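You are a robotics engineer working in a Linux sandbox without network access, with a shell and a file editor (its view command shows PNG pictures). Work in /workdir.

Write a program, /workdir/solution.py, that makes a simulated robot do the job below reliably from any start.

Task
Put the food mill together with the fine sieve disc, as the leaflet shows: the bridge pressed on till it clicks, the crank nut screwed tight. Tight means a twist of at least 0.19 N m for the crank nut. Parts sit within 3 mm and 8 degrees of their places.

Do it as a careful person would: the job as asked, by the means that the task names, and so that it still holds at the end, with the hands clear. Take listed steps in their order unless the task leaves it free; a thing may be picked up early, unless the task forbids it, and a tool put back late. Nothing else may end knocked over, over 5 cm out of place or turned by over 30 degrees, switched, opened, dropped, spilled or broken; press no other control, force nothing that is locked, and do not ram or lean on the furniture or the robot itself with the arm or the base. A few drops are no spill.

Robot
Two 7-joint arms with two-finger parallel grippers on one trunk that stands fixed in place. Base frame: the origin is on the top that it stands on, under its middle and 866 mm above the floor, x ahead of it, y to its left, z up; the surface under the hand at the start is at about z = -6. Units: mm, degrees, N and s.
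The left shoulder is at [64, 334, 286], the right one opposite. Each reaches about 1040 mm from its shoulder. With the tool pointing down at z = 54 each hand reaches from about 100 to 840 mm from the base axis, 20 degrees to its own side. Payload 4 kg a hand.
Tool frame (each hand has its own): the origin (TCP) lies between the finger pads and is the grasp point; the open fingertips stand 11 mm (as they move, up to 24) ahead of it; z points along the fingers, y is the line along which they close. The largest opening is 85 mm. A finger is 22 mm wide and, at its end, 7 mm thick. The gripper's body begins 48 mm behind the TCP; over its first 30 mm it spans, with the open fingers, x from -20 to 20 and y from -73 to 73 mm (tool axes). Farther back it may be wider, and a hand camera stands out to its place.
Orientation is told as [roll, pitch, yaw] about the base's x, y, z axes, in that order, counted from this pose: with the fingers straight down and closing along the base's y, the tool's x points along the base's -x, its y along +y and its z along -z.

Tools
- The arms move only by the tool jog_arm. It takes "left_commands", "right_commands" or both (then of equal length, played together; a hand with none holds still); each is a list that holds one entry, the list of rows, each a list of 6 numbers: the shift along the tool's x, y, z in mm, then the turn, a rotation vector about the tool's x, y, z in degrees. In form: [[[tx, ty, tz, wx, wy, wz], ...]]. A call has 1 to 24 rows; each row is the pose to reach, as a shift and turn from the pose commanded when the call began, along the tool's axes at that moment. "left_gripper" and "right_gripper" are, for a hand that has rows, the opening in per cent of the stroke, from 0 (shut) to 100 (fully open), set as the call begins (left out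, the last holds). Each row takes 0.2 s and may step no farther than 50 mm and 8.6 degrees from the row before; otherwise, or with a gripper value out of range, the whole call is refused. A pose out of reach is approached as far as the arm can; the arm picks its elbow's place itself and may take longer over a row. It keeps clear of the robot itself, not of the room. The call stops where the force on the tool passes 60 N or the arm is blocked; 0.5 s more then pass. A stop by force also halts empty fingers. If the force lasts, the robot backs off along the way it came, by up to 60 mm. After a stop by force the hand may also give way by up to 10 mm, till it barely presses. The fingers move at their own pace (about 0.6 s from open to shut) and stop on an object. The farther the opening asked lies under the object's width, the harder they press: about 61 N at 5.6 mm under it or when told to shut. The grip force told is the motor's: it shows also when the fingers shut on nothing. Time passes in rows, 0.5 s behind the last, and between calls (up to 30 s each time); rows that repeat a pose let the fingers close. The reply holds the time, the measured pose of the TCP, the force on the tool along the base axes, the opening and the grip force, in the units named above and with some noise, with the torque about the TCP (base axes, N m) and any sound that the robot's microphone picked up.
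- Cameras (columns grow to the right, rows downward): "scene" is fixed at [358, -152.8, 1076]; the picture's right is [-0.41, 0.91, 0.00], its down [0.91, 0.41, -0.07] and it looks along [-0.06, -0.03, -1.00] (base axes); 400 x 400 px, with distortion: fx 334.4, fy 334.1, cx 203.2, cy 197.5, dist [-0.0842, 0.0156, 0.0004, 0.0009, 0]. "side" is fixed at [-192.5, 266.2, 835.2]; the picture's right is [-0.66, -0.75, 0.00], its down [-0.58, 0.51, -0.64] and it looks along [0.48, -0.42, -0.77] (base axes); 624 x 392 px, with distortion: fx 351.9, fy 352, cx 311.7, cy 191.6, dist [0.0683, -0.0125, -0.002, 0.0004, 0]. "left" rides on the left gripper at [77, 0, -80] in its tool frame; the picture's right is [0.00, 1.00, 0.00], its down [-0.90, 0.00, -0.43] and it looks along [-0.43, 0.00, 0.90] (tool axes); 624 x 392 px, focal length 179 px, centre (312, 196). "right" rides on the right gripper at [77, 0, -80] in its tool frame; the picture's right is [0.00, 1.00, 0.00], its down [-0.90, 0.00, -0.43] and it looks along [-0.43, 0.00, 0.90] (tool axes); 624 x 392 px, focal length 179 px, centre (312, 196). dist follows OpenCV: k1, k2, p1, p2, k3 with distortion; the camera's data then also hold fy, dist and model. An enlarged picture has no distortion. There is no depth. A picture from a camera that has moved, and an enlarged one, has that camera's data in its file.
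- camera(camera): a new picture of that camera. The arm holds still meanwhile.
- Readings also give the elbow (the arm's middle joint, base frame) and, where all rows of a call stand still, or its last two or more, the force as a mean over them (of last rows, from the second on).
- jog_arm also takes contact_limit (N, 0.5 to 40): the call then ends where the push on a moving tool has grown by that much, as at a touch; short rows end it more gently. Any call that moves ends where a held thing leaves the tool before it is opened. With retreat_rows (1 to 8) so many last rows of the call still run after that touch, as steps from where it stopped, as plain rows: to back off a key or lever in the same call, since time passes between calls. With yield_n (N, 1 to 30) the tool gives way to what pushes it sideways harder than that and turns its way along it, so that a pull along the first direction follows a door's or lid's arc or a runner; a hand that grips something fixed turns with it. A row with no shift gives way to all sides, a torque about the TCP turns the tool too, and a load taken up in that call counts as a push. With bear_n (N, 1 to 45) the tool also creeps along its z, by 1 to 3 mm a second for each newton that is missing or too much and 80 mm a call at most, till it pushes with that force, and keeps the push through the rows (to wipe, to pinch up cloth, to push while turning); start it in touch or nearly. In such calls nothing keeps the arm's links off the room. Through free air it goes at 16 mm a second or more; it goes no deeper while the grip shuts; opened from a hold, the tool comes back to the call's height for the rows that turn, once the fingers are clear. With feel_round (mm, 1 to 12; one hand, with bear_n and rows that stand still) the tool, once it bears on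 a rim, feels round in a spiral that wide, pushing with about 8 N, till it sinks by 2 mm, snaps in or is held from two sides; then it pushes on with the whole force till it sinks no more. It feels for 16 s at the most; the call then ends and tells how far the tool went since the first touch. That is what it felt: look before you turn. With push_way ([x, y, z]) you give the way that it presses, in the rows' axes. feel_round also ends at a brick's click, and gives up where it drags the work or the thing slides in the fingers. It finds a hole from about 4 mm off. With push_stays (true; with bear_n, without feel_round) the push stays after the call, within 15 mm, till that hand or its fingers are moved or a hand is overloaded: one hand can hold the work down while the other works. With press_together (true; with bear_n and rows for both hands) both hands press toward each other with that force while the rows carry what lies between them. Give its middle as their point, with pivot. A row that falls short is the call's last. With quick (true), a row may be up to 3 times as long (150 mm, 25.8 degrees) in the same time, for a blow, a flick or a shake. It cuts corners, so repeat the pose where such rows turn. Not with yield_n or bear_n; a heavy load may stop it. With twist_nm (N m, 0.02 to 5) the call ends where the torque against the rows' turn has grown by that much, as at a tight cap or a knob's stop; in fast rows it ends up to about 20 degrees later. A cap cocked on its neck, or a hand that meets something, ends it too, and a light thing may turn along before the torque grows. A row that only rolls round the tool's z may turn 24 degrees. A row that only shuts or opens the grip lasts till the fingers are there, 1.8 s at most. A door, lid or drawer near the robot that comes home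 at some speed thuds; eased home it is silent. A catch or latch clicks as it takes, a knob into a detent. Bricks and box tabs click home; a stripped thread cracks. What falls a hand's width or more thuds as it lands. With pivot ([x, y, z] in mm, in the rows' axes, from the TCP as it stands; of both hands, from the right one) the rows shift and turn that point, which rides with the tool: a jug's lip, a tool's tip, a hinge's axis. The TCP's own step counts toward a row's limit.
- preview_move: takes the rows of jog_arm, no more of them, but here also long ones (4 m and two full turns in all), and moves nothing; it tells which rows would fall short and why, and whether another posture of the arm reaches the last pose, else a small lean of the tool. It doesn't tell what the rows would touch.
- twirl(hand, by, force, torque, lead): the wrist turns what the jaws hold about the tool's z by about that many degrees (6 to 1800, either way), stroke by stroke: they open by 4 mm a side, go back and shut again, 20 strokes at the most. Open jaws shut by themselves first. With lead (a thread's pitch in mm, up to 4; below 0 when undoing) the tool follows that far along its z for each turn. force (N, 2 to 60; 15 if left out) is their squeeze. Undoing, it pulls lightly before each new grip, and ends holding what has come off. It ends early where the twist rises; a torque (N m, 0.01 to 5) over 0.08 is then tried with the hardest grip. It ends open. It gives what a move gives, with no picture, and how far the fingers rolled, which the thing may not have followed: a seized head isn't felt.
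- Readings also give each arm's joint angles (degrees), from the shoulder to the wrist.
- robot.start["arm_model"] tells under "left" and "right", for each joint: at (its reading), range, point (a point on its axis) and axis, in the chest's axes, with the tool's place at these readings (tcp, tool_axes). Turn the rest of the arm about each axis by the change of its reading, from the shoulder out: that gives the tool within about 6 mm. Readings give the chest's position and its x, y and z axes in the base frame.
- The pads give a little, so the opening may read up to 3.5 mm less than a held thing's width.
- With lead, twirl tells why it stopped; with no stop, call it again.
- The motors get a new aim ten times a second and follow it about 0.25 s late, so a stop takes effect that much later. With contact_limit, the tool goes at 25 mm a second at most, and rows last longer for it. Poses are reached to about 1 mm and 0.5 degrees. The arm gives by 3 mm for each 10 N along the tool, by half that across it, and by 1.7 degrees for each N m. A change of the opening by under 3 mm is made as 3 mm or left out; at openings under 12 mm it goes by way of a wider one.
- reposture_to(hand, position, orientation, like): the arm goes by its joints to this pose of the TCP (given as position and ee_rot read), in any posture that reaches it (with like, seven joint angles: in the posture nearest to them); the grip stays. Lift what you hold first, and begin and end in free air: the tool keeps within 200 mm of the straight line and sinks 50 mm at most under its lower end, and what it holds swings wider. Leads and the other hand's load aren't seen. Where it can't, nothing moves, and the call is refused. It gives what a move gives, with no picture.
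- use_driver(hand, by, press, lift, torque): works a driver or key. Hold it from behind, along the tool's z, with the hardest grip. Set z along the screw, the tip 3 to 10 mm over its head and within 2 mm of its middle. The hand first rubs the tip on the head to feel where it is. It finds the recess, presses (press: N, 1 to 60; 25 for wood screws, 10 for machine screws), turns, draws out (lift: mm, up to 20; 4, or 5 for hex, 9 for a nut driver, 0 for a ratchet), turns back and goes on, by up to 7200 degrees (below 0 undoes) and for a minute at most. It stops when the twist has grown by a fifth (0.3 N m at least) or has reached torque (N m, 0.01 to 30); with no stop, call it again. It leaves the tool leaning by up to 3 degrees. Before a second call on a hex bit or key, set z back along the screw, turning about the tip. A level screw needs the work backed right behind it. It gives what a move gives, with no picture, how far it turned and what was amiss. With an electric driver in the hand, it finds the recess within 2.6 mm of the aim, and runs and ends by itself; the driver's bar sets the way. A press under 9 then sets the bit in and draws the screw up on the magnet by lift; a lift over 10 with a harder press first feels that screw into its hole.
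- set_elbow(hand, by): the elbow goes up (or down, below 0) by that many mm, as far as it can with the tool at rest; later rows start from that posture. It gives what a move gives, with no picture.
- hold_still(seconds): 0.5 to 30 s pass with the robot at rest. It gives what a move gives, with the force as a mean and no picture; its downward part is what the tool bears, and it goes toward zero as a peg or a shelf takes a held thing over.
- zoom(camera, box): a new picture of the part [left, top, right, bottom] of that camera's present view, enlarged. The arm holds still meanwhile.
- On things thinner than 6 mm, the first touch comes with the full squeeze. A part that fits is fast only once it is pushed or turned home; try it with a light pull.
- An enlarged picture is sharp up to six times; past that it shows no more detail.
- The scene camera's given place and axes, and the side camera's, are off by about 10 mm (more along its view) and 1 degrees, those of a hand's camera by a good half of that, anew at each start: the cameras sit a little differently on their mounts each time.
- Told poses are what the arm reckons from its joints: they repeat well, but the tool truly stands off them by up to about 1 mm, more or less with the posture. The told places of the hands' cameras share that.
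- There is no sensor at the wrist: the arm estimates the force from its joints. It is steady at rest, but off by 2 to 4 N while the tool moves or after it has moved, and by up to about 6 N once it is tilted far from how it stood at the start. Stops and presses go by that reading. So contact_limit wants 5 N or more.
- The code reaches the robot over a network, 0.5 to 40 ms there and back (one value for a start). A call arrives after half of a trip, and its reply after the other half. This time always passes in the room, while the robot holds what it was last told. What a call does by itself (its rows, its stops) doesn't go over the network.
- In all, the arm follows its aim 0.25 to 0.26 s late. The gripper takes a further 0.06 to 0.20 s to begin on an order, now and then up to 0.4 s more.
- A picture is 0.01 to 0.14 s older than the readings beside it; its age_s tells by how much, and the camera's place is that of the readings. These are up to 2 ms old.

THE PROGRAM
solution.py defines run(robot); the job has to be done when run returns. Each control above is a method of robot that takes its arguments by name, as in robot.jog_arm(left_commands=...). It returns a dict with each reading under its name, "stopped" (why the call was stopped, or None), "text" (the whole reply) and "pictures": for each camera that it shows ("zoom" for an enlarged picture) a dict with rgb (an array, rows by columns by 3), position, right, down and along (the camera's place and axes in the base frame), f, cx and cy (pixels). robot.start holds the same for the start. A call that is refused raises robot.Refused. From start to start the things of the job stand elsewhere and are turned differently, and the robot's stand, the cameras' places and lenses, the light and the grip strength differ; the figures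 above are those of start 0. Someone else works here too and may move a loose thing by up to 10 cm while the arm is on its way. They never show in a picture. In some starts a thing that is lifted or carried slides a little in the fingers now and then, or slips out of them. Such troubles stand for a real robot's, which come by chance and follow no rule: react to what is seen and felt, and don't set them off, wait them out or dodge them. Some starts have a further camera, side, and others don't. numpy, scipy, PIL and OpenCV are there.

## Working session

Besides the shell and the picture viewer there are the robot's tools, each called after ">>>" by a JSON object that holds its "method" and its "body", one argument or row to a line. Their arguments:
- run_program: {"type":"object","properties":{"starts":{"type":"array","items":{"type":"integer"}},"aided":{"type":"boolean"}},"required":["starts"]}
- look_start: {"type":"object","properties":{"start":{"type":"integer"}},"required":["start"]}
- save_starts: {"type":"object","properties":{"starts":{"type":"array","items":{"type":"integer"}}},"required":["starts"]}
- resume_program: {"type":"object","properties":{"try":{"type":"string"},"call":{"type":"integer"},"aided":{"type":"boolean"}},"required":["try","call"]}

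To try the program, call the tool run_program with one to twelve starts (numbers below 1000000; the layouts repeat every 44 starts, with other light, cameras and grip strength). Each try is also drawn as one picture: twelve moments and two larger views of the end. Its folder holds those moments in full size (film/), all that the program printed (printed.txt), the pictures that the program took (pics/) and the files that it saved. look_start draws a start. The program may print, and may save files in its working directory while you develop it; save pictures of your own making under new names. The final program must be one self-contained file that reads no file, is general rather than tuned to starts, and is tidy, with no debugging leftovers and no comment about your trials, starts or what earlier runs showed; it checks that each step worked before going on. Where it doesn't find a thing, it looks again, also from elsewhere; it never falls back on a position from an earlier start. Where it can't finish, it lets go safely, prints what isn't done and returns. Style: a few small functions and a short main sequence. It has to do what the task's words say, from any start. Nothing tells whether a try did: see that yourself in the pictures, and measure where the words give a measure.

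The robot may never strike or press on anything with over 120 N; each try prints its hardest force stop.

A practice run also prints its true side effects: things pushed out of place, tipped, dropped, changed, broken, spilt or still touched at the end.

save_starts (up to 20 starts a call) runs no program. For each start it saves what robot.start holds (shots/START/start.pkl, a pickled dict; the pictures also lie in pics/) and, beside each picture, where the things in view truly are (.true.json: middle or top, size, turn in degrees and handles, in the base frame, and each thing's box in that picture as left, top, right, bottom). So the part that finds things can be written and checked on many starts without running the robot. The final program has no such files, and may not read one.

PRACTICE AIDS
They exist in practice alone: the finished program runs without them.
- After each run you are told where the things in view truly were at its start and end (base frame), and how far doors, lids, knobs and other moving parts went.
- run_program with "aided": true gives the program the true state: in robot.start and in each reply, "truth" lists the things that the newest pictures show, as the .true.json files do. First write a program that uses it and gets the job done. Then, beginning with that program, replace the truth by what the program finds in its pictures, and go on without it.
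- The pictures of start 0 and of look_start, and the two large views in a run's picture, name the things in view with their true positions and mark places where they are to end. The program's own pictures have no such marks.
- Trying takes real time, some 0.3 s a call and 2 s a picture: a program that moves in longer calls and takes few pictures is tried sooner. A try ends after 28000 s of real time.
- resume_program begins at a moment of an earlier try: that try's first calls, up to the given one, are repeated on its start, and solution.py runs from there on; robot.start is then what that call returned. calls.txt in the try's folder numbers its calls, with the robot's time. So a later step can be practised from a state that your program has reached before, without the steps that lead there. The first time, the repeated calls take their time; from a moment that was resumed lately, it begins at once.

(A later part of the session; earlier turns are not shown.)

```bash
cd /workdir; wc -l dev/*.py; cat dev/mk.sh; cat dev/res.py
```

```text
   79 dev/a_base.py
  124 dev/b_shapes.py
  190 dev/c_vision.py
   34 dev/cal1.py
  169 dev/d_arm.py
   48 dev/dbg.py
   62 dev/dbg2.py
  160 dev/e_scene.py
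   83 dev/explore_lib.py
  205 dev/f_task.py
  165 dev/g_main.py
  177 dev/geo.py
   18 dev/kin.py
   69 dev/lib0.py
   17 dev/mont.py
   19 dev/off.py
   28 dev/res.py
   11 dev/util.py
 1658 total
#!/bin/bash
# traced build: mk.sh [main file]
cd /workdir; cat dev/a_base.py dev/b_shapes.py dev/c_vision.py dev/d_arm.py dev/e_scene.py dev/f_task.py "${@:-dev/g_main.py}" dev/dbg.py dev/dbg2.py > solution.py; python3 -m pyflakes solution.py 2>/dev/null | grep -i "undefined"; python3 -c "import ast;ast.parse(open('solution.py').read())"
#!/usr/bin/env python3
"""res.py RUN CALL STEP : build a solution.py that resumes at STEPS[STEP] with the state saved in that run"""
import sys,pickle,subprocess
run,call,step=sys.argv[1],int(sys.argv[2]),int(sys.argv[3])
f=open(f'/workdir/runs/{run}/views.pkl','rb');M={};last=None
try:
    while True:
        d=pickle.load(f)
        if d['no']>call: break
        M[d['side']]=d['mount'].tolist();last=d
except EOFError: pass
fitted=['pan','disc','paddle','bridge',None,'crank','nut'][:step];fitted=[n for n in fitted if n]
code=f'''
def run(robot):
    st=robot.hold_still(seconds=0.5); st['pictures']={{}}
    for k in ('left','right'): st['pictures'].update(robot.camera(camera=k)['pictures'])
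    robot.start=st; LAST['calls']+={call}
    scene=Scene(robot);M={M}
    for a in scene.arms: a.mount=np.array(M[a.side])
    scene.scale={last['scale']};scene.shapes=mill_shapes(scene.scale);scene.fitted={fitted}
    scene.at={{k:np.array(v) for k,v in { {k:v.tolist() for k,v in last['at'].items()} }.items()}}
    scene.table=scene.at['pan'][2,3]-100.3*scene.scale
    for t,s in STEPS[{step}:{sys.argv[4] if len(sys.argv)>4 else ''}]:
        if not attempt(scene,t,s,4): print('FAILED',t);return
    print('END')
'''
open('/workdir/tmp/resmain.py','w').write(code)
subprocess.run('bash /workdir/dev/mk.sh dev/g_main.py tmp/resmain.py',shell=True)
```

```bash
cd /workdir; cat dev/a_base.py dev/b_shapes.py dev/c_vision.py
```

```text
import re
from collections import namedtuple
from contextlib import suppress
from functools import lru_cache, partial
from itertools import product

import cv2
import numpy as np
from numpy.lib.stride_tricks import sliding_window_view
from numpy.linalg import inv, norm
from scipy.ndimage import map_coordinates
from scipy.optimize import differential_evolution
from scipy.spatial import ConvexHull, cKDTree
from scipy.spatial.transform import Rotation

X, Y, Z = np.eye(3)


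class Trouble(Exception):
    """A step did not come out as it should."""


# ---------------------------------------------------------------- poses (4 x 4, mm and degrees)

def pose(place=(0, 0, 0), axes=np.eye(3)):
    T = np.eye(4)
    T[:3, :3], T[:3, 3] = axes, place
    return T


def nudge(six):
    """The pose for a shift and a rotation vector, or a stack of them."""
    T = np.tile(np.eye(4), six.shape[:-1] + (1, 1))
    T[..., :3, :3], T[..., :3, 3] = Rotation.from_rotvec(six[..., 3:6], degrees=True).as_matrix(), six[..., :3]
    return T


def as_six(T):
    return np.r_[T[:3, 3], Rotation.from_matrix(T[:3, :3]).as_rotvec(degrees=True)]


def turn(axis, degrees):
    return nudge(np.r_[0, 0, 0, axis * degrees])


def apply(T, points):
    return points @ np.swapaxes(T[..., :3, :3], -1, -2) + T[..., None, :3, 3]


def unit(v):
    return v / (norm(v, axis=-1, keepdims=True) + 1e-12)


def angle(a, b):
    return np.degrees(np.arccos(np.clip((unit(a) * unit(b)).sum(-1), -1, 1)))


def heading(T):
    return np.degrees(np.arctan2(T[1, 0], T[0, 0]))


def swing(a, b):
    """The shortest turn that takes direction a to direction b."""
    return turn(unit(np.cross(a, b) + 1e-9 * X), angle(a, b))


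def raised(T, height):
    """The pose, or stack of poses, lifted to that height if it lies lower."""
    T = T.copy()
    T[..., 2, 3] = np.maximum(T[..., 2, 3], height)
    return T


def enlarged(factor):
    return np.diag([factor, factor, factor, 1])


DOWN = turn(Y, 180)
YAWS = np.array([turn(Z, yaw) for yaw in range(0, 360, 15)])


# ---------------------------------------------------------------- shapes

class Shape:
    """Convex solids, lines drawn on them and plain screens; holds samples of the edges that a camera can see."""

    def __init__(self, solids, lines=(), screens=(), reds=(), scale=1.0, spacing=1.0):
        self.reds = scale * np.reshape(reds, (-1, 3))
        hulls = [ConvexHull(points * scale) for points in (*solids, *screens)]
        self.faces = [np.unique(hull.equations.round(5), axis=0) for hull in hulls]
        self.corners = np.vstack([hull.points for hull in hulls])
        edges = [(a * scale, b * scale, facing, facing) for line, facing in lines for a, b in zip(line, line[1:])]
        for hull in hulls[:len(solids)]:
            normals = hull.equations[:, :3]
            edges += [(hull.points[corner[k - 1]], hull.points[corner[k - 2]], normals[i], normals[j])
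                      for i, corner in enumerate(hull.simplices) for k, j in enumerate(hull.neighbors[i])
                      if j > i and normals[i] @ normals[j] < 0.9999]
        edges = np.array(edges, float)
        length = norm(edges[:, 1] - edges[:, 0], axis=1)
        run = np.arange(spacing / 2, length.sum(), spacing)
        i = np.searchsorted(length.cumsum(), run)
        self.ways, self.normals = unit(edges[i, 1] - edges[i, 0]), edges[i, 2:]
        self.points = edges[i, 1] - self.ways * (length.cumsum()[i] - run)[:, None]
        self.middle = (self.corners.min(0) + self.corners.max(0)) / 2
        self.radius = norm(self.corners - self.middle, axis=1).max()
        bend = (self.normals[:, 0] * self.normals[:, 1]).sum(1)
        self.sharp = (bend < 0.85) | (bend > 0.9999)

    def hides(self, points, eye):
        hidden = np.zeros(len(points), bool)
        for faces in self.faces:
            here, there = (p @ faces[:, :3].T + faces[:, 3] + 0.1 for p in (points, eye))
            share = here / (here - there + 1e-12)
            hidden |= np.where(here > there, share, 0).max(1).clip(0) < np.where(here < there, share, 1).min(1).clip(max=1)
        return hidden

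    def visible(self, eye):
        front = ((eye - self.points)[:, None] * self.normals).sum(-1) > 0
        shown = np.flatnonzero(front.any(1) & (self.sharp | ~front.all(1)))
        return shown[~self.hides(self.points[shown], eye)]

    def distance(self, points):
        return np.min([(points @ faces[:, :3].T + faces[:, 3]).max(-1) for faces in self.faces], axis=0)

    def rests(self, ups):
        """Its poses with each of these directions upward, the middle over the origin and the lowest point at height 0."""
        lying = [swing(up, Z) @ pose(-self.middle) for up in ups]
        return [pose(-apply(T, self.corners)[:, 2].min() * Z) @ T for T in lying]


def ring(radius, z, x=0, span=(0, 360), count=48):
    a = np.radians(np.linspace(*span, count + 1))
    return np.c_[x + radius * np.cos(a), radius * np.sin(a), z + 0 * a]


def lathe(*profile, **how):
    return np.vstack([ring(radius, z, **how) for radius, z in profile])


def shell(*profile):
    return [lathe(*profile, span=(a, a + 15), count=1) for a in range(0, 360, 15)]


def box(xs, ys, zs):
    xs, ys = (v if isinstance(v, tuple) else (-v, v) for v in (xs, ys))
    return np.array([(x, y, z) for x in xs for y in ys for z in zs], float)


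def mill_shapes(scale):
    """The parts as the leaflet draws them, each with z along the mill's axis."""
    blade = [ring(r, -9.2 + 27.2 * np.linspace(0, 1, 43) ** 1.5, span=(0, 210), count=42) for r in (12, 49)]
    vanes = [np.vstack([rim[[k, k + 3]] - drop * Z for rim in blade for drop in (0.3, 2.3)]) for k in range(0, 42, 3)]
    handle = apply(pose(-10 * Z) @ turn(X, 90), lathe((7.9, 98), (10.3, 150), (9, 170.5)))
    parts = {
        'pan': dict(
            solids=[box((78 * s, 103.7 * s), 11.9, (-3.9, 0)) for s in (1, -1)] + [handle]
            + [lathe((3, 0), (3, 9), (1.5, 12), x=x) for x in (94, -94)],
            lines=[(ring(83, 0, span=(a + 9, a + 171)), Z) for a in (0, 180)]
            + [(ring(r, z, count=96), Z) for r, z in ((79.9, 0), (54, -60), (46.8, -72))],
            screens=shell((80.6, 0), (83, 0), (54.6, -60), (57, -60)) + shell((54.6, -60), (57, -60), (54.6, -75), (57, -75)),
            reds=box(3, tuple(range(-160, -105, 10)), [-10])),
        'disc': dict(
            solids=[lathe((53.2, 0.3), (53.2, 3), count=96), lathe((11, 3), (11, 16)), lathe((2.9, 16), (2.9, 29.3), (1.5, 32))]),
        'paddle': dict(
            solids=[lathe((12, 0), (12, 18)), lathe((7.5, 18), (7.5, 62), (5.8, 66)), box(3.5, 3.5, (66, 76.5)),
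                    lathe((3, 76.5), (3, 85), (2, 86))],
            lines=[(np.vstack([blade[0][0], blade[1], blade[0][-1]]), facing) for facing in (Z, -Z)], screens=vanes),
        'bridge': dict(
            solids=[box(104, 12.9, (0.7, 6.05))] + [box((30 * s, 70.1 * s), 13.1, (5.6, 7.8)) for s in (1, -1)],
            lines=[(ring(r, z, x), facing) for r, x in ((8.2, 0), (3.7, 94), (3.7, -94)) for z, facing in ((6.05, Z), (0, -Z))],
            reds=box((-62, -50, -38, 38, 50, 62), 7, [7.8])),
        'crank': dict(
            solids=[box(11.95, 11.95, (0, 11.1)), box((11, 76), 8.8, (3.3, 7.7)), lathe((7, 7.7), (7, 17), x=64),
                    lathe((7, 15.5), (11, 19.7), (11, 40.3), (6.6, 44.8), x=64)],
            lines=[(box(3.85, 3.85, [z])[[0, 1, 3, 2, 0]], facing) for z, facing in ((11.1, Z), (0, -Z))],
            reds=ring(6, 31, x=64, count=12)),
        'nut': dict(
            solids=[lathe((13.7, 3.7), (13.7, 12.7), (12.6, 14)), lathe((11.5, 0), (11.5, 3.7))],
            lines=[(ring(4.95, 14), Z), (ring(3.3, 14), Z), (ring(3.3, 0), -Z)], spacing=0.6)}
    return {name: Shape(**part, scale=scale) for name, part in parts.items()}


def fingertip(gap):
    """How far the fingertips stand ahead of the TCP at an opening."""
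    return np.sqrt(57.8 ** 2 - (gap / 2 - 5.7) ** 2) - 33.6


@lru_cache(64)
def hand_shape(gap):
    """The gripper in the tool's frame; its lines are the edges of the finger pads."""
    tip, y = fingertip(gap), gap / 2
    heel = tip - 37.5
    lines = [np.array(line) for line in (
        [(11, y + 1.46, tip - 7), (11, y + 1.46, heel), (11, y + 6.57, heel), (11, y + 6.57, tip - 7)],
        [(11, y + 0.5, tip - 3.55), (11, y + 6, tip - 3.55)], [(-11, y, tip - 8), (-11, y, heel), (-11, y + 3, heel)])]
    finger = [box(11, (y, y + 7), (heel, tip)), box(7, (y, y + 14), (heel - 12, tip - 12)),
              np.vstack([box(19, (y + 1, y + 14), [heel]), box(19, (5, 20), [-80])]),
              np.vstack([box(14, (y + 8, y + 32), [heel - 9]), box(14, (45, 68), [-75])])]
    body = [box(20, 38, (-80, -48)), box((-52, 38), 38, (-145, -78)), box((38, 95), 14, (-125, -98)),
            box((-46, 80), 46, (-310, -135))]
    both = np.array([[1, 1, 1], [1, -1, 1]])
    return Shape([], [(line * s, X) for line in lines for s in both], [f * s for f in finger for s in both] + body,
                 spacing=0.5)


# ---------------------------------------------------------------- seeing

def find_edges(rgb):
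    """Edge points to a fraction of a pixel, and the direction across each."""
    picture = cv2.GaussianBlur(rgb.astype(np.float32), (0, 0), 1.1)
    light = cv2.GaussianBlur(picture.mean(2), (0, 0), 8)[..., None] + 25
    gx, gy = (cv2.Sobel(picture, -1, k, 1 - k) / light for k in (1, 0))
    xx, yy, xy = (gx * gx).sum(2), (gy * gy).sum(2), 2 * (gx * gy).sum(2)
    across, strength = np.arctan2(xy, xx - yy) / 2, 1000 * np.sqrt((xx + yy + np.hypot(xy, xx - yy)) / 2)
    dx, dy, faint = np.cos(across), np.sin(across), max(80, 2.5 * np.median(strength))
    v, u = np.nonzero(cv2.Canny(np.int16(strength * dx), np.int16(strength * dy), faint, 1.8 * faint, L2gradient=True))
    dx, dy = dx[v, u], dy[v, u]
    before, on, after = (map_coordinates(strength, [v + k * dy, u + k * dx], order=1) for k in (-1, 0, 1))
    peak = np.clip((before - after) / (2 * (before - 2 * on + after) - 1e-6), -0.7, 0.7)
    return np.c_[u + peak * dx, v + peak * dy], across[v, u]


class View:
    """A hand camera's picture, with its edges and the hand's pose."""

    def __init__(self, arm, picture):
        self.arm, self.gap, self.rgb = arm, arm.gap, picture['rgb']
        self.focal, self.middle = picture['f'], np.array([picture['cx'], picture['cy']]) - 0.5
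        self.tool = told_camera(picture) @ inv(arm.told_mount)
        self.screens = [(shape, self.tool @ T) for shape, T in [(hand_shape(arm.gap), pose()), *arm.load]]
        self.last = np.array(self.rgb.shape[1::-1]) - 1
        self.edges, self.across = find_edges(self.rgb)
        u, v = np.round(self.edges).astype(int).clip(0, self.last).T
        blank = np.ones((8, *self.rgb.shape[:2]), np.uint8)
        blank[:, v, u] = np.cos(2 * self.across - np.arange(8)[:, None] * np.pi / 4) < 0.8
        self.apart = np.array([cv2.distanceTransform(b, cv2.DIST_L2, 3).clip(0, 60) for b in blank], np.float16)
        self.apart[:, [0, -1]] = self.apart[:, :, [0, -1]] = 20

    @property
    def camera(self):
        return self.tool @ self.arm.mount

    def pixels(self, M, points):
        seen = apply(M, points)
        return seen[..., :2] / np.maximum(seen[..., 2:], 1) * self.focal + self.middle

    def ground(self, u, v, height):
        """The point at that height which a pixel shows."""
        ray = self.camera[:3, :3] @ np.r_[(u, v) - self.middle, self.focal]
        return self.camera[:3, 3] + ray * (height - self.camera[2, 3]) / ray[2]

    def outline(self, shape, T, others=()):
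        """The shape's edge samples that show in this picture, their pixels and the direction across each."""
        M = inv(self.camera) @ T
        shown = shape.visible(inv(M)[:3, 3])
        for other, place in (*others, *self.screens):
            if other is not shape:
                shown = shown[~other.hides(apply(inv(place) @ T, shape.points[shown]), (inv(place) @ self.camera)[:3, 3])]
        points = shape.points[shown]
        spots = self.pixels(M, points)
        du, dv = (self.pixels(M, points + 0.1 * shape.ways[shown]) - spots).T
        inside = self.frames(apply(T, points))
        return points[inside], spots[inside], np.arctan2(du, -dv)[inside]

    def nearness(self, poses, points, across, soft=3.0):
        """For each pose, how close the samples come to edges that run their way (0 to 1)."""
        u, v = np.moveaxis((self.pixels(inv(self.camera) @ poses, points) + 0.5).astype(int), -1, 0)
        apart = self.apart[np.round(across * 8 / np.pi).astype(int) % 8, v.clip(0, self.last[1]), u.clip(0, self.last[0])]
        return (1 / (1 + apart.astype(np.float32) / soft)).sum(-1) / max(len(points), 1)

    def misses(self, spots, across, within):
        """How far across each sample its edge lies, in pixels; infinite where there is none within reach."""
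        def key(where, way):
            return np.c_[where, 1.6 * within * np.cos(2 * way), 1.6 * within * np.sin(2 * way)]
        far, i = cKDTree(key(self.edges, self.across)).query(key(spots, across), distance_upper_bound=within)
        du, dv = (self.edges[i % len(self.edges)] - spots).T
        return np.where(np.isfinite(far), du * np.cos(across) + dv * np.sin(across), np.inf)

    def frames(self, points):
        spots = self.pixels(inv(self.camera), points)
        return ((spots > 2) & (spots < self.last - 2)).all(-1)

    def sample(self, image, points):
        u, v = np.moveaxis(self.pixels(inv(self.camera), points).round().clip(0, self.last).astype(int), -1, 0)
        return image[v, u]


def told_camera(picture):
    axes = np.array([picture['right'], picture['down'], picture['along']]).T
    return pose(picture['position'], Rotation.from_matrix(axes).as_matrix())


def thin(outline, count):
    points, _, across = outline
    keep = np.linspace(0, len(points), min(count, len(points)), endpoint=False).astype(int)
    return points[keep], across[keep]


def best_nudge(rate, spread):
    """The nudge within the spread that rates highest."""
    found = differential_evolution(lambda six: -rate(nudge(six.T)), [(-s, s) for s in spread], maxiter=90, popsize=30,
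                                   strategy='randtobest1bin', tol=0.003, recombination=0.95, seed=0, polish=False,
                                   vectorized=True, updating='deferred')
    return nudge(found.x)


def snap(sights, place, leeway, reaches=(6, 4, 3, 3, 2, 2)):
    """Least squares on the edges. sights: (view, shape, others); place(x, view): the pose; leeway: how free x is."""
    x = np.zeros(len(leeway))
    for within in reaches:
        normal, pull = np.diag(1 / np.square(leeway)), -x / np.square(leeway)
        for view, shape, others in sights:
            points, spots, across = view.outline(shape, place(x, view), others)
            miss = view.misses(spots, across, within)
            weight = min(1, 150 / max(len(miss), 1)) / (1 + (3 * miss / within) ** 2) ** 2
            moved = np.array([inv(view.camera) @ place(x + dx, view) for dx in 1e-3 * np.eye(len(x))])
            slope = ((view.pixels(moved, points) - spots) * np.c_[np.cos(across), np.sin(across)]).sum(-1) / 1e-3
            normal, pull = normal + (slope * weight) @ slope.T, pull + slope @ (weight * miss.clip(-99, 99))
        x = x + np.linalg.solve(normal, pull)
    return x


def match(views, shape, T, others=()):
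    """The share of the shape's outline that lies on edges in the pictures."""
    shares = []
    for view in views:
        slack = max(1.5, 0.45 * view.focal / norm((T - view.camera)[:3, 3]))
        hits = abs(view.misses(*view.outline(shape, T, others)[1:], slack + 1)) < slack
        shares.append(hits.sum() / max(len(hits), 40))
    return np.mean(shares)


def redness(view):
    r, g, b = np.moveaxis(view.rgb.astype(np.float32), -1, 0)
    return np.clip(4 * (r - 2 * g + np.minimum(b, g)) / (r + 15) - 1, 0, 1)


def blackness(view, places):
    """How much darker than all round it a spot of the nut's size is at each place."""
    light = np.log(cv2.GaussianBlur(2.0 * view.rgb.max(2) - view.rgb.min(2), (0, 0), 1) + 20)
    inner, outer = (view.sample(light, places[..., None, :] + ring(r, 0, count=20)[1:]) for r in (7, 21))
    return np.percentile(outer, [5, 20], axis=-1).mean(0) - np.percentile(inner, 60, axis=-1)


def count_holes(view, T, radius):
    """The number of dark dots on a disc, away from its hub."""
    x, y = np.mgrid[-1:1:256j, -1:1:256j]
    grey = view.sample(view.rgb.mean(2), apply(T, radius * np.dstack([x, y, 0 * x]) + 3 * Z))
    dark = cv2.GaussianBlur(grey, (0, 0), 1.2) < 0.85 * cv2.GaussianBlur(grey, (0, 0), 10)
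    areas = cv2.connectedComponentsWithStats(np.uint8(dark & (abs(np.hypot(x, y) - 0.6) < 0.32)))[2][1:, -1]
    return (areas > 5).sum()


def fit(views, shape, T, spread, others=()):
    """The pose near T at which the shape fits the pictures best, and its match."""
    middle = pose(shape.middle)
    samples = [(view, *thin(view.outline(shape, T, others), 110)) for view in views]
    T = T @ middle @ best_nudge(lambda N: sum(view.nearness(T @ middle @ N @ inv(middle), *sample)
                                              for view, *sample in samples), spread) @ inv(middle)
    T = T @ nudge(snap([(view, shape, others) for view in views], lambda x, _: T @ nudge(x), np.array(spread) / 3))
    return T, match(views, shape, T, others)


def scan(view, shape, rests, floor, cell=64):
    """Slides the shape, lying each way, over the picture; gives the best pose in each cell, the likeliest first."""
    step = 2 if shape.radius < 25 else 4
    near = 1 / (1 + (view.apart[:, ::step, ::step].astype(np.float32) / (1 + shape.radius / 20)) ** 2)
    layers = [layer - 0.7 * cv2.blur(layer, (15, 15)) for layer in near] + [redness(view)[::step, ::step]]
    windows, found = sliding_window_view(np.pad(layers, [[0], [cell], [cell]]), (cell // step,) * 2, axis=(1, 2)), []
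    for rest in rests:
        shown = shape.visible(inv(rest)[:3] @ (0, 0, 400, 1))
        shown, height = shown[::len(shown) // 60], floor + rest[2] @ (*shape.middle, 1)
        points, ways = np.r_[shape.points[shown], shape.reds], np.r_[shape.ways[shown], shape.reds]
        for u, v in product(range(0, view.last[0], cell), range(0, view.last[1] - 8, cell)):
            spot = view.ground(u + cell / 2, v + cell / 2, height)
            poses = pose((*spot[:2], floor)) @ YAWS @ rest
            spots, ahead = (view.pixels(inv(view.camera) @ poses, points + k * ways) for k in (0, 0.1))
            du, dv = np.moveaxis(ahead - spots, -1, 0)
            layer = np.round(np.arctan2(du, -dv) * 8 / np.pi).astype(int) % 8
            layer[:, len(shown):] = 8
            corner = np.round((spots - cell / 2) / step + cell).astype(int).clip(0, np.array(windows.shape[2:0:-1]) - 1)
            score = windows[layer, corner[..., 1], corner[..., 0]].mean(1)
            yaw, row, column = np.unravel_index(score.argmax(), score.shape)
            found.append((score.max(), pose(view.ground(u + step * column, v + step * row, height) - spot) @ poses[yaw]))
    return [T for _, T in sorted(found, key=lambda item: -item[0])]


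def black_spots(view, height):
    """The places in the picture that may be the nut."""
    grid = view.ground(*view.last / 2, height) + np.dstack(np.mgrid[-300:300:2.5, -300:300:2.5, :1])
    dark = blackness(view, grid)
    peaks = (dark == cv2.dilate(dark, np.ones((15, 15)))) & (dark > 0.3)
    return zip(grid[peaks], dark[peaks])
```

```bash
cd /workdir; cat dev/d_arm.py dev/e_scene.py
```

```text
# ---------------------------------------------------------------- the arms

JOINT_LIMITS = np.array([175, 126, 175, 145, 175, 117, 175])
UPPER_ARM, FOREARM, WRIST_TO_TCP = 420.8, 314.4, 309.5
COLUMNS = np.array([[0, 0], [60, 330], [60, -330]])
CLEAR_HEIGHT, LOOK_HEIGHT, PARK_HEIGHT, OPEN = 210, 310, 370, 85
STANCES = np.vstack([turn(Z, way) @ turn(Y, lean) @ YAWS @ DOWN
                     for lean in (0, 15, 30) for way in range(0, 360, 45 if lean else 360)])


def zyz(R):
    return np.degrees([np.arctan2(R[..., 1, 2], R[..., 0, 2]), np.arccos(np.clip(R[..., 2, 2], -1, 1)),
                       np.arctan2(R[..., 2, 1], -R[..., 2, 0])])


def lean_of(tools):
    return angle(tools[..., :3, 2], -Z)


class Arm:
    def __init__(self, robot, side):
        self.robot, self.side, self.outward = robot, side, 1 if side == 'left' else -1
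        self.shoulder = np.array([60, 330 * self.outward, 286.0])
        self.signs = np.array([-1, 1, 1, 1, 1, 1, 1] if side == 'left' else [1, 1, -1, 1, -1, 1, -1])
        self.berth = pose((300, 540 * self.outward, PARK_HEIGHT)) @ turn(Z, 180) @ DOWN
        self.other, self.load, self.clicks = None, [], 0
        self.note(robot.start)
        self.lens = robot.start['pictures'][side]
        self.mount = self.told_mount = inv(self.tool) @ told_camera(self.lens)

    def note(self, reply):
        position, angles, self.gap, self.force, self.joints = (
            np.array(reply[f'{self.side}_{name}'])[()]
            for name in ('position', 'ee_rot', 'grip_width', 'contact_force', 'joint angles'))
        self.tool = pose(position, Rotation.from_euler('xyz', angles, degrees=True).as_matrix()) @ DOWN
        self.clicks += len(re.findall('heard.*(?:snap|click)', reply['text']))
        self.reply = reply
        if self.load and self.gap < 6:
            self.load = []
            raise Trouble('it slipped out of the fingers')
        return reply['stopped']

    def jog(self, rows, gap=None, **how):
        how[self.side + '_commands'] = [np.array(rows, float).tolist()]
        if gap is not None:
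            how[self.side + '_gripper'] = float(np.clip(100 * gap / OPEN, 0, 100))
        return self.note(self.robot.jog_arm(**how))

    def grip(self, gap):
        if abs(gap - self.gap) > 1:
            self.jog(np.zeros((3, 6)), gap)

    def shut_on(self, width):
        self.grip(width + 3)
        self.grip(0)
        if abs(self.gap - width) > 3:
            raise Trouble('the fingers missed it')

    def move(self, T, step=30, **how):
        """Goes straight to a pose; tells why it stopped, if it did."""
        six = as_six(inv(self.tool) @ T)
        count = min(23, int(max(norm(six[:3]) / step, norm(six[3:]) / 8)) + 1)
        return self.jog([six * min(k / count, 1) for k in range(1, count + 2)], **how)

    def is_at(self, T, within=4):
        return norm(as_six(inv(self.tool) @ T)) < within

    def posture(self, tools):
        """For each tool pose, joint angles with the elbow up, and how awkward they are (infinite: out of reach)."""
        wrist = (tools[:, :3, 3] - WRIST_TO_TCP * tools[:, :3, 2] - self.shoulder)[:, None]
        reach, aside = norm(wrist, axis=-1, keepdims=True), unit(np.cross(Z, wrist))
        along = np.clip((UPPER_ARM ** 2 - FOREARM ** 2 + reach ** 2) / (2 * reach), 0, UPPER_ARM - 1)
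        swivel = np.radians(np.arange(-45, 46, 5))[:, None]
        elbow = along * unit(wrist) + np.sqrt(UPPER_ARM ** 2 - along ** 2) * (
            np.cos(swivel) * np.cross(unit(wrist), aside) + np.sin(swivel) * aside)
        hinge = unit(np.cross(elbow, wrist))
        upper, fore = (np.stack([np.cross(hinge, z), hinge, z], -1) for z in (unit(elbow), unit(wrist - elbow)))
        hand = np.swapaxes(fore, -1, -2) @ (tools @ turn(Z, 180))[:, None, :3, :3]
        joints = np.stack([*zyz(upper), angle(elbow, wrist - elbow), *zyz(hand)], -1) * self.signs
        spare = JOINT_LIMITS - abs(joints)
        cost = (swivel[:, 0] / 0.6) ** 2 + 6 * ((1 - spare / [40, 20, 40, 8, 40, 20, 40]).clip(0) ** 2).sum(-1)
        cost += 6 * (1 - joints[..., 5] / 20).clip(0) ** 2
        cost[(spare < [10, 5, 10, 3, 10, 4, 12]).any(-1) | (joints[..., 3] < 25) | (reach[..., 0] < 200)] = np.inf
        hand = apply(tools, np.array([[0, 0, -100], [55, 0, -130], [40, 0, -300]]))
        cost[(norm(hand[:, :, None, :2] - COLUMNS, axis=-1) < 105).any((1, 2))] = np.inf
        across = (-self.outward * tools[:, 1, 3] / 200).clip(0) ** 3
        return joints[np.arange(len(tools)), cost.argmin(1)], cost.min(1) + across

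    def reposture(self, T):
        angles = Rotation.from_matrix((T @ DOWN)[:3, :3]).as_euler('xyz', degrees=True)
        self.note(self.robot.reposture_to(hand=self.side, position=T[:3, 3].tolist(), orientation=angles.tolist(),
                                          like=self.posture(T[None])[0][0].tolist()))

    def polar(self, T):
        """A tool pose as bearing, distance and height from the shoulder, the lean, and the roll from outward."""
        x, y, z = T[:3, 3] - self.shoulder
        bearing, lean = np.degrees(np.arctan2(y, x)), swing(-Z, T[:3, 2])
        return np.r_[bearing, np.hypot(x, y), z, as_six(lean)[3:], heading(turn(Z, -bearing) @ inv(lean) @ T)]

    def route(self, T):
        """Steps that swing round the shoulder to a pose, so that the wrist need not roll through its stop."""
        here, there = self.polar(self.tool), self.polar(T)
        change = there - here
        count = int(max(norm(change[:3] * (max(here[1], there[1]) / 57, 1, 1)) / 40,
                        (norm(change[3:6]) + abs(change[0] + change[6])) / 8)) + 1
        return np.array([pose(self.shoulder + turn(Z, bearing)[:3, :3] @ (distance, 0, height))
                         @ nudge(np.r_[0, 0, 0, lean]) @ turn(Z, bearing + roll + 180) @ DOWN
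                         for bearing, distance, height, *lean, roll in np.linspace(here, there, count + 1)[1:]])

    def sweep(self, T):
        for _ in range(5):
            steps = self.route(T)
            if self.jog([as_six(inv(self.tool) @ step) for step in steps[:21]]) or len(steps) <= 21:
                return

    def rise(self, height=CLEAR_HEIGHT):
        if self.tool[2, 3] < height - 5:
            self.move(raised(self.tool, height), step=20)

    def travel(self, T, alone=True):
        """Rises clear of the things, crosses over and comes down to a pose; alone: the other arm parks first."""
        if alone:
            self.other.park()
        self.rise()
        above = raised(T, CLEAR_HEIGHT)
        if np.isinf(self.posture(self.route(above))[1][2:]).any():
            self.sweep(self.berth)
        self.sweep(above)
        if not self.is_at(above):
            self.reposture(above)
        if self.move(T) or not self.is_at(T):
            raise Trouble(f'the {self.side} hand did not get to its place')

    def park(self):
        if not self.is_at(self.berth):
            self.travel(self.berth, alone=False)

    def photo(self, points, margin=10):
        """An enlarged picture that takes in the points, with a margin in mm."""
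        seen, size = apply(inv(self.tool @ self.mount), points), np.array(self.lens['rgb'].shape[1::-1])
        low, high = ((seen[:, :2] + m) / seen[:, 2:].clip(1) * self.lens['f'] + size / 2 for m in (-margin, margin))
        low, high = low.min(0).clip(0, size), high.max(0).clip(0, size)
        half = size / 2 * max(*(high - low) / size, 1 / 6)
        middle = np.clip((low + high) / 2, half, size - half)
        frame = [int(round(k)) for k in (*middle - half, *middle + half)]
        return View(self, self.robot.zoom(camera=self.side, box=frame)['pictures']['zoom'])

    def stances(self, point):
        """Poses from which the camera looks down on the point, and how awkward each is."""
        tools = raised(pose(point) @ STANCES @ pose((point[2] - LOOK_HEIGHT) * Z), LOOK_HEIGHT)
        joints, cost = self.posture(tools)
        beyond = ((tools @ self.mount)[:, 0, 3] - point[0] - 60).clip(0)
        return tools, cost + (lean_of(tools) / 15) ** 2 + abs(joints - self.joints)[:, 6] / 150 + beyond / 20

    def look(self, points, count=1):
        """Pictures of the points from above, each from another side."""
        (tools, cost), views = self.stances((points.min(0) + points.max(0)) / 2), []
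        if np.isinf(cost.min()):
            raise Trouble('no posture gives that view')
        eyes = (tools @ self.mount)[:, :3, 3]
        for _ in range(count):
            self.travel(tools[cost.argmin()])
            if not self.load:
                self.grip(OPEN)
            views.append(self.photo(points, 15))
            cost += 12 * (1 - norm(eyes - eyes[cost.argmin()], axis=1) / 230).clip(0)
        return views


# ---------------------------------------------------------------- finding the parts

Part = namedtuple('Part', 'title round tilt seat entry grips')
Grip = namedtuple('Grip', 'x width tips yaws')
PARTS = {  # tilt: how far it may lie off upright; seat: its height over the rim; entry: how far it slides to the seat
    'pan': Part('pan', False, 0, 0, 0, []),
    'disc': Part('fine sieve disc', True, 45, -72, 20, [Grip(0, 22, 5, YAWS)]),
    'paddle': Part('paddle', False, 135, -56, 16, [Grip(0, 15, 32, YAWS)]),
    'bridge': Part('bridge', False, 23, 0, 30, [Grip(0, 26, -5, YAWS[::12])]),
    'crank': Part('crank', False, 180, 10, 20, [Grip(0, 24, 0.5, YAWS[::12]), Grip(64, 22, 20, YAWS)]),
    'nut': Part('crank nut', True, 180, 26.8, 4, [Grip(0, 27, 2.5, YAWS)])}
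BOARD = 12


def tilts(most, is_round, step=22.5):
    """Directions spread evenly from straight up to that tilt."""
    return [(turn(Z, way) @ turn(Y, tilt))[:3, 2] for tilt in np.arange(0, most + 1, step) for way in np.linspace(
        0, 360, 1 if is_round else max(1, round(360 / step * np.sin(np.radians(tilt)))), endpoint=False)]


class Scene:
    """The two arms, the mill's size, where its parts were last seen and which of them are fitted."""

    def __init__(self, robot):
        self.robot = robot
        self.arms = self.left, self.right = Arm(robot, 'left'), Arm(robot, 'right')
        self.left.other, self.right.other = self.right, self.left
        self.at, self.fitted, self.survey, self.focus = {}, [], [], np.array([350.0, 0, 0])
        self.scale, self.table, self.views, self.blocked = 0.96, 0, [], []
        self.shapes = mill_shapes(self.scale)

    def mill(self, without=None):
        return [(self.shapes[name], self.at[name]) for name in self.fitted if name != without]

    def record(self, name, T):
        """Notes a part's pose; what is fitted goes with the pan."""
        if name == 'pan':
            self.at.update({other: T @ inv(self.at['pan']) @ self.at[other] for other in self.fitted})
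        self.at[name] = T

    def look(self, points, count=1):
        arm = min(self.arms, key=lambda a: a.stances(points.mean(0))[1].min() + 20 * len(a.load) + 2 * a.is_at(a.berth))
        return arm.look(points, count)

    def look_over(self, *places):
        return [self.look(ring(170, 0) + (x, y, 0))[0] for x, y, *_ in places]

    def look_everywhere(self, shift=0):
        self.survey = self.look_over(*[(x + shift, y + shift) for y in (440, 220, 0, -220, -440) for x in (180, 380)])
        return self.survey

    def rating(self, name, views, T):
        """The match of a part at a pose, or 0 if it lacks the part's holes or colour."""
        shape = self.shapes[name]
        if name == 'disc':
            likely = max(count_holes(view, T, shape.radius) for view in views) > 130
        elif name == 'nut':
            likely = min(blackness(view, T[:3] @ (*shape.middle, 1)) for view in views) > 0.25
        else:
            likely = name == 'paddle' or max(view.sample(redness(view), apply(T, shape.reds)).mean() for view in views) > 0.4
        return likely * match(views, shape, T, self.mill(name))

    def sightings(self, name, views, tilt):
        """The likeliest few poses of a part in pictures of the table."""
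        part, shape, found = PARTS[name], self.shapes[name], []
        rests = shape.rests(tilts(min(tilt, part.tilt), part.round))
        for view in views:
            if name == 'nut':
                found += [(0.6 + min(dark, 1) / 3, pose(spot - shape.middle)) for spot, dark in black_spots(view, self.table + 13)]
                continue
            for T in scan(view, shape, rests, self.table + (25 if name == 'pan' else BOARD))[:4]:
                T = fit([view], shape, T, leeway(name, 8, 15, 12), self.mill(name))[0]
                found.append((self.rating(name, [view], T) * view.frames(apply(T, shape.points)).mean() ** 0.5, T))
        best = []
        for score, T in sorted(found, key=lambda item: norm(item[1][:2, 3] - self.focus[:2]) / 4000 - item[0]):
            if score > 0.5 and 0 < T[0, 3] < 600 and all(norm(T[:2, 3] - other[:2, 3]) > 25 for other in best):
                best.append(T)
        return best[:4]

    def guesses(self, name):
        """Where a part may be: where it was, near the last trouble, in the survey, then in a new one from elsewhere."""
        if name in self.at:
            yield self.at[name]
            yield from self.sightings(name, self.look_over(self.focus), 180)
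        else:
            yield from self.sightings(name, self.survey or self.look_everywhere(), 45)
        yield from self.sightings(name, self.look_everywhere(-25), 180)

    def measure(self, name, guess):
        """Looks at a guessed pose from two sides and notes the true one; tells whether the part is there."""
        shape = self.shapes[name]
        views, middle = self.look(apply(guess, shape.corners), 2), pose(shape.middle)
        starts = [guess @ middle @ swing(Z, up) @ inv(middle) for up in tilts(180 * (name == 'nut'), False, 45)]
        T, _ = max((fit(views, shape, T, leeway(name, 10, 14, 22), self.mill(name)) for T in starts), key=lambda f: f[1])
        T, _ = fit(views, shape, T, leeway(name, 3, 4, 6), self.mill(name))
        if self.rating(name, views, T) < (0.45 if name == 'nut' else 0.6):
            return False
        self.record(name, T)
        self.views = views
        return True

    def find(self, name):
        if not any(self.measure(name, guess) for guess in self.guesses(name)):
            raise Trouble(f'the {PARTS[name].title} is nowhere to be seen')

    def still_there(self, arm, name):
        """Refines a part's pose by one picture from where the hand is; tells whether it has stayed about there."""
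        shape = self.shapes[name]
        view = arm.photo(apply(self.at[name], shape.corners[shape.corners[:, 1] > -85]), 8)
        T, score = fit([view], shape, self.at[name], [5, 5, 0.3, 0.1, 0.1, 4], self.mill(name))
        if score > 0.5:
            self.record(name, T)
        return score > 0.5

    def calibrate(self, arm, fingers, guess):
        """Fits the camera's mount, the pan's pose and the mill's size at once; tells whether it is the pan."""
        pan = self.shapes['pan']
        views = arm.look(apply(guess, pan.corners), 3)
        T, _ = fit(views, pan, guess, leeway('pan', 12, 20, 6))

        def place(x, view):
            thing = pose() if view in fingers else inv(view.tool) @ T @ nudge(x[6:12]) @ enlarged(1 + x[12] / 100)
            return view.tool @ nudge(x[:6]) @ thing
        x = snap([(view, hand_shape(view.gap), ()) for view in fingers] + [(view, pan, ()) for view in views], place,
                 [5, 5, 5, 1, 1, 1, 5, 5, 5, 0.03, 0.03, 2, 3], (12, 12, 8, 8, 6, 6, 4, 4, 3, 3, 2, 2))
        if np.mean([match([view], pan, place(x, view)) for view in views]) < 0.6:
            return False
        arm.mount, self.scale = inv(nudge(x[:6])) @ arm.mount, self.scale * (1 + x[12] / 100)
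        self.shapes, self.at['pan'], self.fitted = mill_shapes(self.scale), T @ nudge(x[6:12]), ['pan']
        self.table = self.at['pan'][2, 3] - 100.3 * self.scale
        return True


def leeway(name, aside, up, degrees):
    tip = 0.05 if name == 'pan' else degrees
    return [aside, aside, up, tip, tip, degrees]


def sight_fingers(arm):
    """Takes the arm out of the way and corrects its camera's mount by pictures of its own fingers."""
    arm.rise(PARK_HEIGHT)
    arm.reposture(arm.berth)
    views = []
    for gap in (10, 50, OPEN):
        arm.grip(gap)
        views.append(arm.photo(apply(arm.tool, hand_shape(arm.gap).points), 14))
    samples = [(view, *thin(view.outline(hand_shape(view.gap), view.tool), 150)) for view in views]
    arm.mount = inv(best_nudge(lambda N: sum(view.nearness(view.tool @ N, *sample) for view, *sample in samples),
                               [16, 16, 16, 2, 2, 2])) @ arm.mount
    return views


def get_bearings(scene):
    fingers = [sight_fingers(arm) for arm in scene.arms]
    for guess in scene.guesses('pan'):
        if scene.calibrate(scene.right, fingers[1], guess) and scene.calibrate(scene.left, fingers[0], scene.at['pan']):
            return
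    raise Trouble('the pan is nowhere to be seen')
```

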